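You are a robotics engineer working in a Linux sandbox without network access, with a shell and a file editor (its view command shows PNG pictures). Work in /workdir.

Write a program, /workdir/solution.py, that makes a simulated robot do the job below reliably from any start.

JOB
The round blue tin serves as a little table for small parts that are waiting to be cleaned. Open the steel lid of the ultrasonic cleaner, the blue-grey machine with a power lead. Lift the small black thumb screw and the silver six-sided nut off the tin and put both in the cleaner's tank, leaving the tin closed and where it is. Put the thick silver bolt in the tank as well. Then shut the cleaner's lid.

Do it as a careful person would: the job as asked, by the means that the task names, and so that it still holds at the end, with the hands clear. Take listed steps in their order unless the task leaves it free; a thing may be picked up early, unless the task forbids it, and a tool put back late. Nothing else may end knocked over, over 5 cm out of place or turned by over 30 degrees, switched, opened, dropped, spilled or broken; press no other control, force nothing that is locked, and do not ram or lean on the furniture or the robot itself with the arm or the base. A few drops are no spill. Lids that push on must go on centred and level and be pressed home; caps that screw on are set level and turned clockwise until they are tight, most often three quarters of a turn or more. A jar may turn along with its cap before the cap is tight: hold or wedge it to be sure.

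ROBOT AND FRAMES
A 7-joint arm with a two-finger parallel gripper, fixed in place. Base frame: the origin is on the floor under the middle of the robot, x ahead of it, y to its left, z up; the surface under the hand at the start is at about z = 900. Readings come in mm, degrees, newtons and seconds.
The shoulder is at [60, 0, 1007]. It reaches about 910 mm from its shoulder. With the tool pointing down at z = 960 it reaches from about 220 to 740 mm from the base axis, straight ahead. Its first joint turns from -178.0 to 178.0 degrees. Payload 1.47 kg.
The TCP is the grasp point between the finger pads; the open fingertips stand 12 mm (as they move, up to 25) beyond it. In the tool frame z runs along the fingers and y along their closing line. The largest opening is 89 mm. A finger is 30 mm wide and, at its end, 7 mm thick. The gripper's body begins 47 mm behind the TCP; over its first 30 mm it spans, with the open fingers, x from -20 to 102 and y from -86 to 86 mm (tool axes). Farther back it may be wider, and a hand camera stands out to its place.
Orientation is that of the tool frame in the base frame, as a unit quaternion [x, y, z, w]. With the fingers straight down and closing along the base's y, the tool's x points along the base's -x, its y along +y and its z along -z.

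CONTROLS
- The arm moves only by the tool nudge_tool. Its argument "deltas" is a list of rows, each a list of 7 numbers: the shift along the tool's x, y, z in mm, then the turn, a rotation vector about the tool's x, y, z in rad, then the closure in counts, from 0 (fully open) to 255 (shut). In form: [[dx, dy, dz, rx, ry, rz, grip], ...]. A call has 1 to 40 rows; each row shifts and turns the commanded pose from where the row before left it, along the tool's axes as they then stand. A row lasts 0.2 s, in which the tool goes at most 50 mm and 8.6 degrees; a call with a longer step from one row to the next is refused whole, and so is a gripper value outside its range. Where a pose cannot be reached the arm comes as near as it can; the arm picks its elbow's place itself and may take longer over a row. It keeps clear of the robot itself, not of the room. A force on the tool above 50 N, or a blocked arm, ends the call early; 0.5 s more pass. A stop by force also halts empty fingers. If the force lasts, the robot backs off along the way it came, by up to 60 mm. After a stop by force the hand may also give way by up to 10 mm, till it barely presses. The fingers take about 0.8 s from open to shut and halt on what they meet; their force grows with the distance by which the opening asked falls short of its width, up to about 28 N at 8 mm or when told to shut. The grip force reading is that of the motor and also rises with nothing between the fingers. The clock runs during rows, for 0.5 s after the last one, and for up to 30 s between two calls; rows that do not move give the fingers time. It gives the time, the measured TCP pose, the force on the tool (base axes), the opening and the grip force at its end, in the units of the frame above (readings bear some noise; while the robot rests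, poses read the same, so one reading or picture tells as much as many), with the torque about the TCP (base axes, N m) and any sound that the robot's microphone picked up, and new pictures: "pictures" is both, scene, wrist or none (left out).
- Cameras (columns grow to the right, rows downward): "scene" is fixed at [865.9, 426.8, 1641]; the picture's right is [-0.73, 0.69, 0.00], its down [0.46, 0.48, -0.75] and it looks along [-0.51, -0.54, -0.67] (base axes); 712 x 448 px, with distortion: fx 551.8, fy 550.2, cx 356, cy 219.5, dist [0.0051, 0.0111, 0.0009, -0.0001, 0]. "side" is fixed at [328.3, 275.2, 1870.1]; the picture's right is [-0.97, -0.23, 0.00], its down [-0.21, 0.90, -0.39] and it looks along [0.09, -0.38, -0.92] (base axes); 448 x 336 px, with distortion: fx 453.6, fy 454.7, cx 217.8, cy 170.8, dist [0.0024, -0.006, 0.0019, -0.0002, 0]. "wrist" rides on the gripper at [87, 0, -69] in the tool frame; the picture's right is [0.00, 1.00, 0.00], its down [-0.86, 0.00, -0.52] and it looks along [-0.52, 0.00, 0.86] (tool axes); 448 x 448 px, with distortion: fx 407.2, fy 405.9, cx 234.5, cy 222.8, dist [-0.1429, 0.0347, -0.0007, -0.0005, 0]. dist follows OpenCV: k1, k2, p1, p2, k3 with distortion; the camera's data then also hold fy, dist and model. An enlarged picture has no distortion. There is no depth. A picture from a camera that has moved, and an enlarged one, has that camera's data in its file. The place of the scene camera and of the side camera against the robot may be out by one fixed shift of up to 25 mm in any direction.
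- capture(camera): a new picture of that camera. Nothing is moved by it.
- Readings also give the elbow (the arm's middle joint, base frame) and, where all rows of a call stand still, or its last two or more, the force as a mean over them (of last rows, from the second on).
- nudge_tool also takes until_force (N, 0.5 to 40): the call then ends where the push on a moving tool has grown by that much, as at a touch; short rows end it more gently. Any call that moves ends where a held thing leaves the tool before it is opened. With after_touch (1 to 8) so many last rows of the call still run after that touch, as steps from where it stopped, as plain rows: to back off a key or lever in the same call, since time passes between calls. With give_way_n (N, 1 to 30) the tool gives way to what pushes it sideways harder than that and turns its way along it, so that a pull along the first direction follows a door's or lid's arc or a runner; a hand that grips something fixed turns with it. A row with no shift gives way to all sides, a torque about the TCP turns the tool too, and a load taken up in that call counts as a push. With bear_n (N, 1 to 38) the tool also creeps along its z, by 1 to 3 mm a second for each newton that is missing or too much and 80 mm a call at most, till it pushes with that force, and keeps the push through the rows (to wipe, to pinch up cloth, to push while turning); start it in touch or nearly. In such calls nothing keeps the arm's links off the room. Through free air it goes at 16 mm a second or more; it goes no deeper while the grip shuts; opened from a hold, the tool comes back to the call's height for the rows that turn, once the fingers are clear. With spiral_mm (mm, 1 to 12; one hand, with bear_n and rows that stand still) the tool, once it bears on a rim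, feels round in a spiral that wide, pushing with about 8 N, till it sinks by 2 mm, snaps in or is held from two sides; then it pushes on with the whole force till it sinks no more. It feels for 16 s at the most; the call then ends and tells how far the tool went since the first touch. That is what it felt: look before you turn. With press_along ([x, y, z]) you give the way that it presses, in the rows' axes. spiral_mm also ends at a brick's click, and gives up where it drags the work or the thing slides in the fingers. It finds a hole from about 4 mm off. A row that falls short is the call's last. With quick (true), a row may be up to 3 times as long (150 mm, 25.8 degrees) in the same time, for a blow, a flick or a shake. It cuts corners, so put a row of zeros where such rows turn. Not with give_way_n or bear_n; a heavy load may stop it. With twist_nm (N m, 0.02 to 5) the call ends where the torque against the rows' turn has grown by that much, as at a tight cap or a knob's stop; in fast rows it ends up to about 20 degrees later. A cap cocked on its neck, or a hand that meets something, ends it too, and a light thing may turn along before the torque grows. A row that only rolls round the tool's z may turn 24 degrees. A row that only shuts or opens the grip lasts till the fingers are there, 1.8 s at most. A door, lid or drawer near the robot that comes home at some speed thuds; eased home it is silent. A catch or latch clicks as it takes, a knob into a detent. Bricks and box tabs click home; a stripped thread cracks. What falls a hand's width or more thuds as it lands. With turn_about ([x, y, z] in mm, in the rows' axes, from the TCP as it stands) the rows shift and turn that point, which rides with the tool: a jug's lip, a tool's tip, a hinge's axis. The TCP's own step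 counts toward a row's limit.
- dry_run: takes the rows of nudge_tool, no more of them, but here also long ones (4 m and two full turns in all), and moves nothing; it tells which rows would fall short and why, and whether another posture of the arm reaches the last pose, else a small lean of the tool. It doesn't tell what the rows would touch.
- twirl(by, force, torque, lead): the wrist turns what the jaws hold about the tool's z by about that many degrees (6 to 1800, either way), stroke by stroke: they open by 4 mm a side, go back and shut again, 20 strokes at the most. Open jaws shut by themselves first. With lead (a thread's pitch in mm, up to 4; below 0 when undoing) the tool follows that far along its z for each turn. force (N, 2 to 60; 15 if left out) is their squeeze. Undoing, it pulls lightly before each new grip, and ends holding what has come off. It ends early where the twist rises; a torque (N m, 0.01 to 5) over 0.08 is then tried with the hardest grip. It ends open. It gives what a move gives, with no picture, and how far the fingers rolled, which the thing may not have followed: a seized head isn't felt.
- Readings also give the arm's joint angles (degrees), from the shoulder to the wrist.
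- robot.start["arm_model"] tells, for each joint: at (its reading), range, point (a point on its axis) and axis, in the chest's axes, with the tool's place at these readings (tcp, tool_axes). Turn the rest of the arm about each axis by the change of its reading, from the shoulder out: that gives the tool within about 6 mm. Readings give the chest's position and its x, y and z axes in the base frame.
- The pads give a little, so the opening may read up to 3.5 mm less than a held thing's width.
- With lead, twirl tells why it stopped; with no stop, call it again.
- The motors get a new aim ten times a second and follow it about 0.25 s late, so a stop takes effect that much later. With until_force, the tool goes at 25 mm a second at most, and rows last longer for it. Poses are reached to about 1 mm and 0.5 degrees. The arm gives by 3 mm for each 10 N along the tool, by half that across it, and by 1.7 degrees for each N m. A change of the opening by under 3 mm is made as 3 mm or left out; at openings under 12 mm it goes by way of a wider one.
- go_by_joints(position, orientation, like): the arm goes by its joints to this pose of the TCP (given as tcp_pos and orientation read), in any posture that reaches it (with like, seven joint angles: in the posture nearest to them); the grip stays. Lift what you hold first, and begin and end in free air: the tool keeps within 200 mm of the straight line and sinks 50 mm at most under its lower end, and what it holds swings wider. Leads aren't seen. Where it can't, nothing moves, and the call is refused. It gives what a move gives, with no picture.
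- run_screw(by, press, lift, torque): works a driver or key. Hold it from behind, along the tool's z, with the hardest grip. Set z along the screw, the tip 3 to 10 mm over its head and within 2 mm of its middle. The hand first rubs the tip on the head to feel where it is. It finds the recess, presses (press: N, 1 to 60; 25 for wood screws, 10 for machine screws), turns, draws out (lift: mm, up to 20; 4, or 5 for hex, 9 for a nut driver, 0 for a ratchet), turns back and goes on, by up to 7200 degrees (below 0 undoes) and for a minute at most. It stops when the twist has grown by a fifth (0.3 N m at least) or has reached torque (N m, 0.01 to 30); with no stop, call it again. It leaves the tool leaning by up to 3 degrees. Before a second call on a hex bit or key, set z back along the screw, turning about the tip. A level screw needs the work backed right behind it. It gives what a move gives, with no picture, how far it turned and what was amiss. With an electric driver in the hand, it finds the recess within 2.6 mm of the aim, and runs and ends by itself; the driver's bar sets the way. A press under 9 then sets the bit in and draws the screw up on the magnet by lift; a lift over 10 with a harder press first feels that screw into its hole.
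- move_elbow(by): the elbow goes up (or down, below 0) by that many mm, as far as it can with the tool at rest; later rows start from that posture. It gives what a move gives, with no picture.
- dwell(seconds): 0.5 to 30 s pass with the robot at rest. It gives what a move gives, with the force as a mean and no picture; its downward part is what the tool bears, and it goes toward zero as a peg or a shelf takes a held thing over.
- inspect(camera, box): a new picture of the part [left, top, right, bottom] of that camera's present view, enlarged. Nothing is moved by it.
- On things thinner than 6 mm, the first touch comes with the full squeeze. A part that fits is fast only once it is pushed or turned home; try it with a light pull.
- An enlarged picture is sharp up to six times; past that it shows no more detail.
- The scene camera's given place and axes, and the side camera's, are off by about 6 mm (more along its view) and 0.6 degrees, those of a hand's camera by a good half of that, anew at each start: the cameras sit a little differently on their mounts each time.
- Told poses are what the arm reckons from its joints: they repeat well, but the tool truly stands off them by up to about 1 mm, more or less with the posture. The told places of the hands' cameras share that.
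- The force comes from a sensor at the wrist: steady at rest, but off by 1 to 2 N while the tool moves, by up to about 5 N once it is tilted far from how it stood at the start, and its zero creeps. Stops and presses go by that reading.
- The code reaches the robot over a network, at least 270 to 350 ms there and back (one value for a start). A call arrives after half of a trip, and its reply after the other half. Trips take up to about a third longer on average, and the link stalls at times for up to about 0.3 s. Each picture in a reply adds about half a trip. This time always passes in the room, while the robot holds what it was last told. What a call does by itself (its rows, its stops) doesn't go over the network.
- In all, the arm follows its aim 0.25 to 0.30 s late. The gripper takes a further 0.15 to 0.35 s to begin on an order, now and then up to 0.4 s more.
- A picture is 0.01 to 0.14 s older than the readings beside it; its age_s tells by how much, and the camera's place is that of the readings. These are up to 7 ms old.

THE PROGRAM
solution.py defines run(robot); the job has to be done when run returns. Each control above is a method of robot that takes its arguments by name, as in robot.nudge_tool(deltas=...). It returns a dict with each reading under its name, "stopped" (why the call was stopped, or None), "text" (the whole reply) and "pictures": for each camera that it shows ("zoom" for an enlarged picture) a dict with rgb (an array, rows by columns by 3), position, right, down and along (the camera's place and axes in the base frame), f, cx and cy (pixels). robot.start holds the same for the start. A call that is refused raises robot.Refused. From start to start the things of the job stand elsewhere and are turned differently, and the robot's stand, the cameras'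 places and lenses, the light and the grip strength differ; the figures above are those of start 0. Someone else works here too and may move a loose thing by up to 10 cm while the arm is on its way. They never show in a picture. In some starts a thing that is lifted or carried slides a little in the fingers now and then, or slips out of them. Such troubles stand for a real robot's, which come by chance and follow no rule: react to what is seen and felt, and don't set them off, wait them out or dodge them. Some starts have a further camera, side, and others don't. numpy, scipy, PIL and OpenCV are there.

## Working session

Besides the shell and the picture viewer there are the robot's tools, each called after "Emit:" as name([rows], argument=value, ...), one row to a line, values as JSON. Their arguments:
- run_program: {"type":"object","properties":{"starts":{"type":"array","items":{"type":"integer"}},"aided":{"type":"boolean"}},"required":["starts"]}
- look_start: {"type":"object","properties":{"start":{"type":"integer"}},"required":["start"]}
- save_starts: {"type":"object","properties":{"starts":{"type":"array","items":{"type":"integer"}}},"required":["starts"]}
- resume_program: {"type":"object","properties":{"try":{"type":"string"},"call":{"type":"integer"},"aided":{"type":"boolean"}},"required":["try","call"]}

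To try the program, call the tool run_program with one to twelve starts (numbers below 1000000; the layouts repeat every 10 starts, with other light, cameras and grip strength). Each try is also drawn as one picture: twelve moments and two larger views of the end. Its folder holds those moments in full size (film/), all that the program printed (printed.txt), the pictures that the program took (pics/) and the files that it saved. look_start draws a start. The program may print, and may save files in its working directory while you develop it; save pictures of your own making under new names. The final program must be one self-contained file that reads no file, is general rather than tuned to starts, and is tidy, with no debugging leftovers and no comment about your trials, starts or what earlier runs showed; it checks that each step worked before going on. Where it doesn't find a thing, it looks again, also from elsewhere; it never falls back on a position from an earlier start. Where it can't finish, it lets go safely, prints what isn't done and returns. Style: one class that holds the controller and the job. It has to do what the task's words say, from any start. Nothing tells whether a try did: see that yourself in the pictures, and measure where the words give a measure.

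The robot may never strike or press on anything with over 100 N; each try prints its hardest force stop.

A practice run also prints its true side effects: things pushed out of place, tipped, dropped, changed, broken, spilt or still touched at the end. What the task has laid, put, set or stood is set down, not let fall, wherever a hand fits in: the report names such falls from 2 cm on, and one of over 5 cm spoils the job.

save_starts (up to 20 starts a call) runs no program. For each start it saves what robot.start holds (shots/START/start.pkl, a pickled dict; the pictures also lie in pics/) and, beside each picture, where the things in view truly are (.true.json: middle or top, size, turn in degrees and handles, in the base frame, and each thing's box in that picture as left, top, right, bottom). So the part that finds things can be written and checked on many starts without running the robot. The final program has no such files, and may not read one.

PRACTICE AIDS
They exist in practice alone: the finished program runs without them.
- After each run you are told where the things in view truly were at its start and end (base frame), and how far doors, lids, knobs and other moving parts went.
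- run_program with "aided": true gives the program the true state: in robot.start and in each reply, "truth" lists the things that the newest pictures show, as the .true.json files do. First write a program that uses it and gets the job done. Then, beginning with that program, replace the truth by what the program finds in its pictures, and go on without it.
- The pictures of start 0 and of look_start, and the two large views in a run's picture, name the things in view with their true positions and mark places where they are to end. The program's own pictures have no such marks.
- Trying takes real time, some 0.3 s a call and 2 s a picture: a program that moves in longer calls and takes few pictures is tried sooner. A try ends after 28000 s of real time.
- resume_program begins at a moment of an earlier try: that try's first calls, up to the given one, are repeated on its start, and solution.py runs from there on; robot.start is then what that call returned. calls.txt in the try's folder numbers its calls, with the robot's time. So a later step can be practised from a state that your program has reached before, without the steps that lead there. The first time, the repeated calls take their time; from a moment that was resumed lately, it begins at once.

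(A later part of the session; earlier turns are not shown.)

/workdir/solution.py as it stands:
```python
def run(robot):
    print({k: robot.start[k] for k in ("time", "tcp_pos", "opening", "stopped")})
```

Emit:
resume_program(try="022_start51", call=110)

```text
start 51: the program ran to its end; ended at 216 s after 0 calls; force stops 0; side effects: spare screw is still touched; picture: runs/024_start51/film.png
truly, at the start (base frame, mm): cleaner lid middle [199.0, 432.0, 1030.0], turned to -0.0 degrees (shut 0.0, open 100.0); small thumb screw middle [400.0, 590.0, 936.0], turned 135.0 degrees; nut middle [375.0, 615.0, 927.0], turned 135.0 degrees; bolt middle [496.0, 385.0, 909.0], turned -12.0 degrees; paste wax tin middle [389.0, 601.0, 910.0], turned 135.0 degrees; cleaner start key middle [219.0, 512.0, 972.0], slid to -0.0 (shut 0.0, open 3.0); cleaner plug middle [313.0, 200.0, 952.0], turned 135.0 degrees; cleaner lead middle [340.0, 301.0, 914.0]
truly, at the end (base frame, mm): cleaner lid middle [142.0, 376.0, 1097.0], turned to 99.7 degrees (shut 0.0, open 100.0); small thumb screw middle [227.0, 427.0, 974.0], turned 118.0 degrees; cleaner tank middle [198.0, 431.0, 992.0], turned 135.0 degrees; nut middle [182.0, 475.0, 965.0], turned 103.0 degrees; bolt middle [495.0, 382.0, 989.0], turned -12.0 degrees; paste wax tin middle [389.0, 601.0, 910.0], turned 135.0 degrees; nylon cleaning brush middle [495.0, 297.0, 908.0], turned -141.0 degrees; kitchen scale tare button middle [626.0, 294.0, 919.0], slid to -0.0 (shut 0.0, open 2.0); cleaner lead middle [340.0, 301.0, 914.0]; rifle scope middle [684.0, 342.0, 929.0], turned 137.0 degrees; kitchen scale middle [605.0, 194.0, 909.0], turned 135.0 degrees; wax tin lid middle [389.0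, 601.0, 919.0], turned 135.0 degrees; cleaner plug middle [313.0, 200.0, 952.0], turned 135.0 degrees; nuts drawer middle [410.0, 120.0, 1027.0], slid to 0.0 (shut 0.0, open 85.0); shims drawer middle [410.0, 120.0, 982.0], slid to 0.0 (shut 0.0, open 85.0); swivels drawer middle [410.0, 120.0, 937.0], slid to 0.0 (shut 0.0, open 85.0)
truly, parts that move: cleaner lid turns from 0 (shut) to 100 (open) degrees: -0 at the start, -0 to 99.7 on the way, 99.7 at the end; cleaner start key slides from 0 (shut) to 3 (open) mm: -0 at the start, -0 to -0 on the way, -0 at the end; swivels drawer slides from 0 (shut) to 85 (open) mm: 0 at the start, 0 to 0 on the way, 0 at the end; washers drawer slides from 0 (shut) to 85 (open) mm: 0 at the start, 0 to 0 on the way, 0 at the end; kitchen scale tare button slides from 0 (shut) to 2 (open) mm: -0 at the start, -0 to -0 on the way, -0 at the end; nuts drawer slides from 0 (shut) to 85 (open) mm: 0 at the start, 0 to 0 on the way, 0 at the end; shims drawer slides from 0 (shut) to 85 (open) mm: 0 at the start, 0 to 0 on the way, 0 at the end
{'time': 215.9, 'tcp_pos': [494.3, 383.0, 1005.5], 'opening': 9.7, 'stopped': None}
```

Emit:
resume_program(try="022_start51", call=125)

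```text
start 51: the program ran to its end; ended at 248 s after 0 calls; force stops 0; side effects: spare screw was dropped, not set down; bolt was let fall 24 cm into its place; picture: runs/025_start51/film.png
truly, at the start (base frame, mm): cleaner lid middle [199.0, 432.0, 1030.0], turned to -0.0 degrees (shut 0.0, open 100.0); small thumb screw middle [400.0, 590.0, 936.0], turned 135.0 degrees; nut middle [375.0, 615.0, 927.0], turned 135.0 degrees; bolt middle [496.0, 385.0, 909.0], turned -12.0 degrees; paste wax tin middle [389.0, 601.0, 910.0], turned 135.0 degrees; cleaner start key middle [219.0, 512.0, 972.0], slid to -0.0 (shut 0.0, open 3.0); cleaner plug middle [313.0, 200.0, 952.0], turned 135.0 degrees; cleaner lead middle [340.0, 301.0, 914.0]
truly, at the end (base frame, mm): cleaner lid middle [142.0, 375.0, 1097.0], turned to 100.0 degrees (shut 0.0, open 100.0); small thumb screw middle [181.0, 499.0, 967.0], turned 134.0 degrees; cleaner tank middle [198.0, 431.0, 992.0], turned 135.0 degrees; nut middle [175.0, 478.0, 965.0], turned 103.0 degrees; bolt middle [219.0, 449.0, 967.0], turned -25.0 degrees; paste wax tin middle [389.0, 601.0, 910.0], turned 135.0 degrees; nylon cleaning brush middle [495.0, 297.0, 908.0], turned -141.0 degrees; rifle scope middle [684.0, 342.0, 929.0], turned 137.0 degrees; cleaner lead middle [340.0, 301.0, 914.0]; kitchen scale middle [605.0, 194.0, 909.0], turned 135.0 degrees; wax tin lid middle [389.0, 601.0, 919.0], turned 135.0 degrees; cleaner plug middle [313.0, 200.0, 952.0], turned 135.0 degrees; swivels drawer middle [410.0, 120.0, 937.0], slid to 0.0 (shut 0.0, open 85.0); cleaner start key middle [219.0, 512.0, 972.0], slid to -0.0 (shut 0.0, open 3.0); small parts cabinet middle [460.0,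 64.0, 979.0], turned 135.0 degrees; washers drawer middle [463.0, 67.0, 1027.0], slid to 0.0 (shut 0.0, open 85.0)
truly, parts that move: cleaner lid turns from 0 (shut) to 100 (open) degrees: -0 at the start, -0 to 100 on the way, 100 at the end; cleaner start key slides from 0 (shut) to 3 (open) mm: -0 at the start, -0 to -0 on the way, -0 at the end; swivels drawer slides from 0 (shut) to 85 (open) mm: 0 at the start, 0 to 0 on the way, 0 at the end; washers drawer slides from 0 (shut) to 85 (open) mm: 0 at the start, 0 to 0 on the way, 0 at the end
{'time': 247.7, 'tcp_pos': [501.4, 379.4, 933.7], 'opening': 0.0, 'stopped': None}
```

```bash
cd /workdir && cp old/solution_final_a.py solution.py && md5sum solution.py && cat runs/022_start51/printed.txt; ls runs/022_start51 runs/022_start51/film; ls runs/022_start51/pics | tr '\n' ' '; echo; sed -n 100,175p runs/022_start51/calls.txt | tr '\n' ';'; echo; sed -n 100,126p runs/025_start51/calls.txt | tr '\n' ';'
```

```text
d81c27681326eea3ae536d9bcf657cdd  solution.py
runs/022_start51:
calls.txt
film
film.png
pics
printed.txt
solution.py

runs/022_start51/film:
00_0s.png
01_20s.png
02_45s.png
03_65s.png
04_84s.png
05_109s.png
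06_140s.png
07_167s.png
08_198s.png
09_238s.png
10_301s.png
11_342s.png
000_scene.json 000_scene.png 000_side.json 000_side.png 000_wrist.json 000_wrist.png 003_wrist.json 003_wrist.png 006_wrist.json 006_wrist.png 007_zoom.json 007_zoom.png 010_wrist.json 010_wrist.png 011_zoom.json 011_zoom.png 013_wrist.json 013_wrist.png 015_zoom.json 015_zoom.png 029_wrist.json 029_wrist.png 031_wrist.json 031_wrist.png 034_wrist.json 034_wrist.png 036_wrist.json 036_wrist.png 039_wrist.json 039_wrist.png 041_wrist.json 041_wrist.png 044_wrist.json 044_wrist.png 047_wrist.json 047_wrist.png 049_wrist.json 049_wrist.png 050_zoom.json 050_zoom.png 053_wrist.json 053_wrist.png 054_zoom.json 054_zoom.png 075_wrist.json 075_wrist.png 077_wrist.json 077_wrist.png 078_zoom.json 078_zoom.png 081_wrist.json 081_wrist.png 082_zoom.json 082_zoom.png 101_wrist.json 101_wrist.png 103_wrist.json 103_wrist.png 104_zoom.json 104_zoom.png 105_zoom.json 105_zoom.png 106_zoom.json 106_zoom.png 107_zoom.json 107_zoom.png 108_zoom.json 108_zoom.png 111_wrist.json 111_wrist.png 112_zoom.json 112_zoom.png 113_zoom.json 113_zoom.png 114_zoom.json 114_zoom.png 115_zoom.json 115_zoom.png 116_zoom.json 116_zoom.png 119_wrist.json 119_wrist.png 120_zoom.json 120_zoom.png 121_zoom.json 121_zoom.png 122_zoom.json 122_zoom.png 123_zoom.json 123_zoom.png 124_zoom.json 124_zoom.png 126_wrist.json 126_wrist.png 127_zoom.json 127_zoom.png 141_wrist.json 141_wrist.png 143_wrist.json 143_wrist.png 144_zoom.json 144_zoom.png 146_wrist.json 146_wrist.png 147_zoom.json 147_zoom.png 160_wrist.json 160_wrist.png 162_wrist.json 162_wrist.png 163_zoom.json 163_zoom.png 165_wrist.json 165_wrist.png 167_wrist.json 167_wrist.png 169_zoom.json 169_zoom.png 171_wrist.json 171_wrist.png 172_zoom.json 172_zoom.png 174_wrist.json 174_wrist.png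 175_zoom.json 175_zoom.png 192_wrist.json 192_wrist.png 205_wrist.json 205_wrist.png 
100 194.1 s nudge_tool;101 194.5 s capture;102 195.0 s inspect;103 197.8 s nudge_tool;104 204.1 s nudge_tool;105 207.2 s nudge_tool;106 209.6 s nudge_tool;107 210.7 s nudge_tool;108 212.4 s nudge_tool;109 214.1 s nudge_tool;110 215.4 s nudge_tool;111 219.2 s nudge_tool;112 221.5 s nudge_tool;113 221.9 s capture;114 225.1 s nudge_tool;115 225.4 s capture;116 225.9 s inspect;117 227.9 s nudge_tool;118 228.2 s capture;119 228.7 s inspect;120 231.7 s nudge_tool;121 238.0 s nudge_tool;122 241.1 s nudge_tool;123 243.1 s nudge_tool;124 244.2 s nudge_tool;125 246.1 s nudge_tool;126 247.7 s nudge_tool;127 249.8 s nudge_tool;128 254.1 s nudge_tool;129 256.3 s nudge_tool;130 256.6 s capture;131 260.3 s nudge_tool;132 260.6 s capture;133 261.1 s inspect;134 264.1 s nudge_tool;135 264.4 s capture;136 267.3 s nudge_tool;137 267.6 s capture;138 268.1 s inspect;139 270.6 s nudge_tool;140 271.0 s capture;141 271.4 s inspect;142 273.4 s nudge_tool;143 273.7 s capture;144 274.2 s inspect;145 277.0 s nudge_tool;146 283.2 s nudge_tool;147 286.3 s nudge_tool;148 288.6 s nudge_tool;149 289.7 s nudge_tool;150 291.3 s nudge_tool;151 293.6 s nudge_tool;152 296.9 s nudge_tool;153 301.0 s nudge_tool;154 303.8 s nudge_tool;155 305.5 s nudge_tool;156 308.2 s nudge_tool;157 310.7 s nudge_tool;158 312.9 s nudge_tool;159 313.3 s capture;160 315.3 s nudge_tool;161 317.4 s nudge_tool;162 320.7 s nudge_tool;163 322.3 s nudge_tool;164 331.2 s nudge_tool;165 333.3 s nudge_tool;166 335.0 s nudge_tool;167 336.6 s nudge_tool;168 339.1 s nudge_tool;169 341.0 s nudge_tool;170 341.4 s capture;
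100 194.1 s nudge_tool;101 194.5 s capture;102 195.0 s inspect;103 197.8 s nudge_tool;104 204.1 s nudge_tool;105 207.2 s nudge_tool;106 209.6 s nudge_tool;107 210.7 s nudge_tool;108 212.4 s nudge_tool;109 214.7 s nudge_tool;110 215.9 s nudge_tool;111 219.8 s nudge_tool;112 222.1 s nudge_tool;113 222.4 s capture;114 225.7 s nudge_tool;115 226.0 s capture;116 226.5 s inspect;117 228.5 s nudge_tool;118 228.8 s capture;119 229.3 s inspect;120 232.1 s nudge_tool;121 238.4 s nudge_tool;122 241.5 s nudge_tool;123 244.7 s nudge_tool;124 245.8 s nudge_tool;125 247.7 s nudge_tool;
```

```bash
cd /workdir && cat dev/job.py
```

```text
    # ------------------------------------------------------------------ the lid

    def knob_pose(self, lid_angle, back=0.0):
        """The tool at the knob. It turns less than the lid does: the knob swivels between the pads."""
        axes = attitude(self.heading, 0.3 * lid_angle - 10)
        return self.on_cleaner(KNOB + 1.0 * UP, lid_angle) - (FINGER_REACH - 8 + back) * axes[:, 2], axes

    def holds_knob(self):
        return abs(self.reading["opening"] - 2 * KNOB_RADIUS) < 4

    def swing_lid(self, goal):
        """Take the knob, carry it along its arc to the angle `goal`, let go and back off."""
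        self.set_jaws(50.0)
        if not self.travel(*self.knob_pose(self.lid_angle, back=HOVER)):
            return
        if self.go_straight(*self.knob_pose(self.lid_angle), step=5.0, until_force=6):
            self.set_jaws(SHUT)
        if self.holds_knob():
            angles = np.linspace(self.lid_angle, goal, int(abs(goal - self.lid_angle) / 2.5) + 2)[1:]
            self.follow([self.knob_pose(angle) for angle in angles], until_force=25)
            if goal == 0 and self.holds_knob():
                self.go_straight(self.tcp - 5 * UP, step=1.0, until_force=4)
            self.lid_angle = min(np.arange(0.0, 101), key=lambda a: np.linalg.norm(self.knob_pose(a)[0] - self.tcp))
        self.set_jaws(50.0)
        self.go_straight(self.tcp - HOVER * self.axes[:, 2], step=15.0)

    def bring_lid(self, goal, tolerance):
        """Swing the lid to an angle and check by sight that it stays there."""
        for _ in range(4):
            self.swing_lid(goal)
            self.lid_angle = self.measure_lid()
            if abs(self.lid_angle - goal) <= tolerance:
                self.lid_angle = goal
                return
        raise RuntimeError(f"the lid stands at {self.lid_angle:.0f} degrees")

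    def open_lid(self):
        self.bring_lid(LID_OPEN, 6.0)
        self.empty_tank = self.view_tank()

    def shut_lid(self):
        self.bring_lid(0.0, 3.0)

    # ------------------------------------------------------------------ the parts

    def grasps(self, part):
        """Poses that have the fingertips down either side of a part, each with a cost for being awkward."""
        outwards = self.azimuth(part.place)
        for way, lean, towards in product(part.grips, range(0, 41, 4), range(0, 360, 30)):
            swing = abs(wrap(way.heading - outwards))
            if swing > 150 or (towards and not lean):
                continue
            axes = attitude(way.heading, lean, way.heading + towards)
            slope, roll, drop = axes[2]
            above_tips = part.height - 15 * abs(slope) - (way.opening / 2 + 7) * abs(roll) - LIFT_OFF
            for shift in way.shifts:
                depth = (shift * slope - above_tips) / drop
                if depth > -2:
                    place = part.place - axes @ [shift, 0, finger_reach(way.width) - depth]
                    cost = way.cost + lean + 57 * abs(roll) + swing / 8 + abs(shift) + 8 * max(3 - depth, 0)
                    yield SimpleNamespace(place=place, axes=axes, way=way, shift=shift, cost=cost)

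    def plan_grasp(self, part, failed):
        """The least awkward grasp that the hand has room for and that is unlike those that have failed."""
        for grasp in sorted(self.grasps(part), key=lambda grasp: grasp.cost):
            nearby = [other for other in failed if np.linalg.norm(grasp.place - other.place) < 7]
            alike = any(abs(grasp.axes[:, 1] @ other.axes[:, 1]) > 0.96 for other in nearby)
            if not alike and self.hand_fits(part, grasp):
                return grasp
        raise RuntimeError(f"the hand cannot get at the {part.name}")

    def hand_fits(self, part, grasp):
        """True if the hand can come down and shut without meeting the cleaner or the part's neighbours."""
        place, axes, way = grasp.place, grasp.axes, grasp.way
        hand = place + np.vstack([self.hand_outline(way.opening), self.hand_outline(way.width)]) @ axes.T
        for top, radius in part.obstacles:
            gaps = np.maximum(np.linalg.norm((hand - top)[:, :2], axis=1) - radius, hand[:, 2] - top[2])
            if top[2] > part.support + 1 and gaps.min() < 2:
                return False
        lowest = 10 if part.support > self.hinge[2] + 2 * RIM[2] else 0
        return all(self.clearance(place + up * UP, axes, way.opening) > 4 for up in (lowest, HOVER / 2, HOVER))

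    def holds_part(self):
        return self.taken_from is not None and self.reading["opening"] > 3.0

    def pick(self, grasp, slack):
        """Lift a part from where it was just seen, if the fingertips get within `slack` of its support."""
        place, axes, way = grasp.place, grasp.axes, grasp.way
        self.set_jaws(way.opening)
        if not self.travel(place + HOVER * UP, axes, until_force=12):
            return False
        self.centre_elbow()
        touch = self.feel_down(place, axes, early=6)
        if touch < slack:
            lift = LIFT_OFF + finger_reach(way.width) - finger_reach(way.opening)
            self.go_straight(self.tcp + lift * UP if touch > -10 else place, axes)
            if 3 < self.set_jaws(SHUT) < way.width + 5:
                self.taken_from = place, axes
            else:
                self.set_jaws(way.opening)
        self.draw_back(place + HOVER * UP, axes)
        return self.holds_part()

    def set_down(self, place, axes, hover, slack):
        """Carry the held part to a place and draw back. True if it was felt to rest within `slack` and was let go."""
        if not (self.travel(place + hover * UP, axes) and self.holds_part()):
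            return False
        rests = self.feel_down(place, axes, early=12) < slack and self.holds_part()
        if rests:
            self.set_jaws(self.reading["opening"] + 10)
            self.taken_from = None
        self.draw_back(place + hover * UP, axes)
        return rests

    def put_back(self):
        """Return whatever is still in the fingers to where it came from."""
        if self.holds_part():
            self.set_down(*self.taken_from, HOVER, np.inf)

    def tank_pose(self, name, grasp):
        """The tool at a place on the tank's floor that is clear of the other parts and leaves the hand room."""
        wish = {SCREW: (20, -24), NUT: (20, 42), BOLT: (0, 8)}[name]
        half = np.array([31 if name == BOLT else 15, grasp.way.width / 2 + 12, 1])

        def merit(spot):
            gap = box_distance(self.tank_content, (spot - half, spot + half)).min(initial=4.0)
            return gap - np.linalg.norm(spot[:2] - wish) / 100

        depths = [max(-grasp.shift, -4)] if name == BOLT else np.minimum((-4, 8, 20), 20 - max(grasp.shift, 0))
        sides = [y for y in range(-42, 43, 6) if abs(y) < 60 - grasp.way.width]
        spot = max(np.array(list(product(depths, sides, [0]))), key=merit)
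        lean = np.sign(spot[1]) * max(abs(spot[1]) + grasp.way.width / 2 - 32, 0)
        axes = attitude(self.heading, lean, self.heading + 90)
        return self.on_cleaner(TANK_FLOOR + spot) - finger_reach(grasp.way.width) * axes[:, 2], axes

    def put_in_tank(self, name):
        """Find a part, lift it and set it down in the tank; start over if it is missed or lost on the way."""
        failed = []
        for _ in range(8):
            grasp, felt_in_tank = self.plan_grasp(self.find_part(name), failed), False
            if self.pick(grasp, slack=4 + 1.5 * len(failed)):
                felt_in_tank = self.set_down(*self.tank_pose(name, grasp), hover=90, slack=35)
                self.put_back()
                if self.holds_part():
                    raise RuntimeError(f"the {name} cannot be set down")
            else:
                failed.append(grasp)
            self.taken_from = None
            if self.seen_in_tank(name) or felt_in_tank:
                return
        raise RuntimeError(f"the {name} did not get into the tank")

    # ------------------------------------------------------------------ the job

    def work(self):
        """Do the steps in their order; if one cannot be done, let go and tell what is left."""
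        steps = [("find the cleaner", self.locate_cleaner),
                 ("open the lid", self.open_lid),
                 ("find the tin", self.survey),
                 *[(f"put the {name} in the tank", lambda name=name: self.put_in_tank(name))
                   for name in (SCREW, NUT, BOLT)],
                 ("shut the lid", self.shut_lid)]
        for index, (_, step) in enumerate(steps):
            try:
                step()
            except (RuntimeError, self.robot.Refused) as trouble:
                print(f"Stopped: {trouble}. Not done: {', '.join(title for title, _ in steps[index:])}.")
                self.put_back()
                return
```

View /workdir/runs/025_start51/film.png

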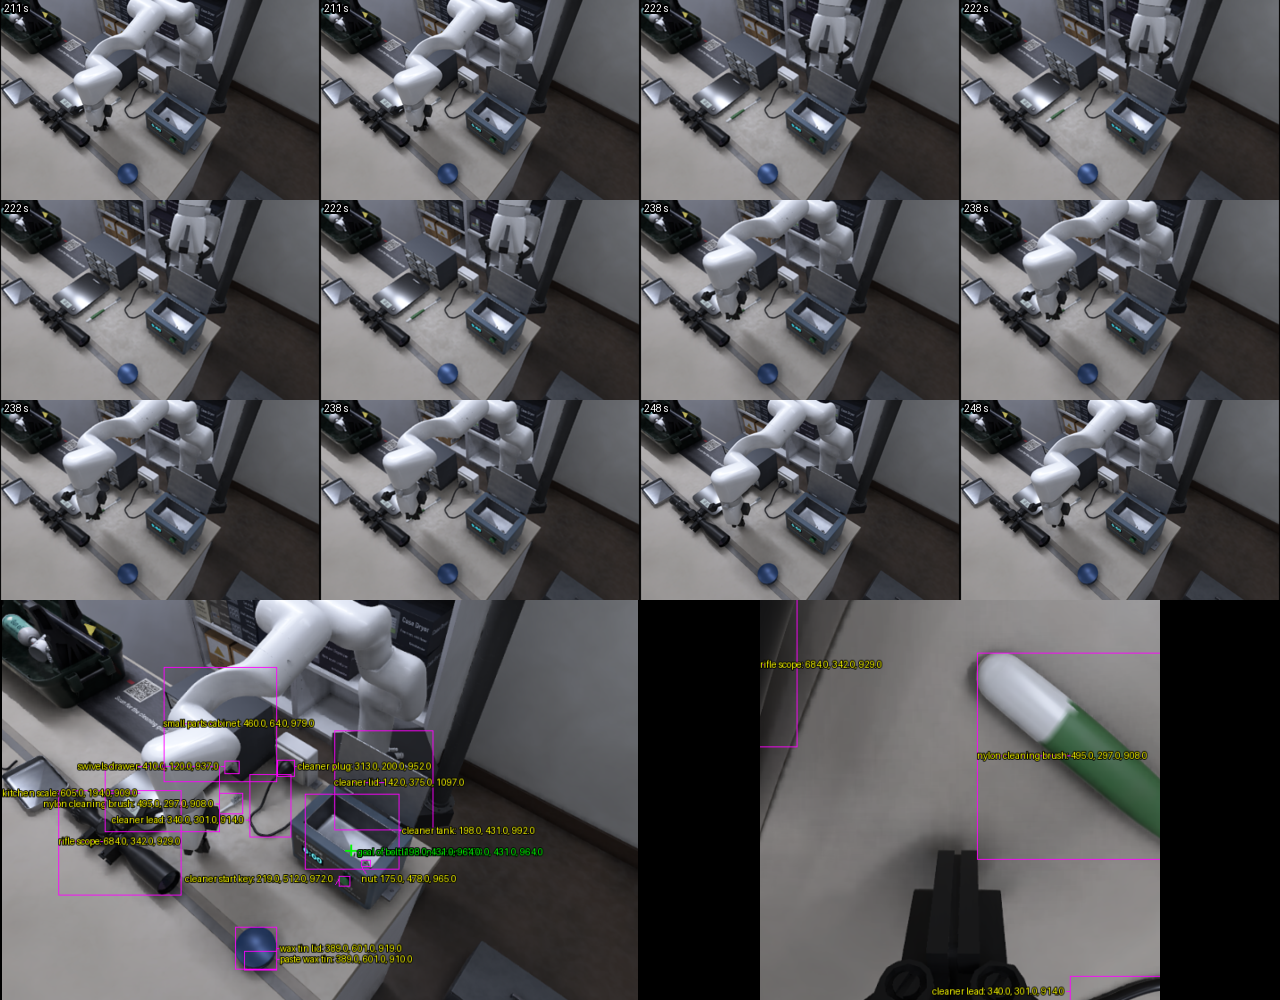

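```bash
cd /workdir && for d in runs/022_*; do cmp solution.py $d/solution.py && echo "$d same, printed: $(wc -c < $d/printed.txt) bytes"; done; python3 -c "import ast;t=ast.parse(open('solution.py').read());print([ (type(n).__name__,n.name) for n in t.body if isinstance(n,ast.ClassDef) or getattr(n,'name','')=='run'])"; grep -nE "open\(|imwrite|imread|pickle|truth|np\.load|\.save\(|print\(" solution.py; wc -l solution.py
```

```text
runs/022_start50 same, printed: 0 bytes
runs/022_start51 same, printed: 0 bytes
runs/022_start52 same, printed: 0 bytes
runs/022_start53 same, printed: 0 bytes
runs/022_start54 same, printed: 0 bytes
runs/022_start55 same, printed: 0 bytes
runs/022_start57 same, printed: 0 bytes
runs/022_start58 same, printed: 0 bytes
runs/022_start59 same, printed: 0 bytes
runs/022_start76 same, printed: 0 bytes
[('ClassDef', 'CleanerJob'), ('FunctionDef', 'run')]
946:                print(f"Stopped: {trouble}. Not done: {', '.join(title for title, _ in steps[index:])}.")
952 solution.py
```

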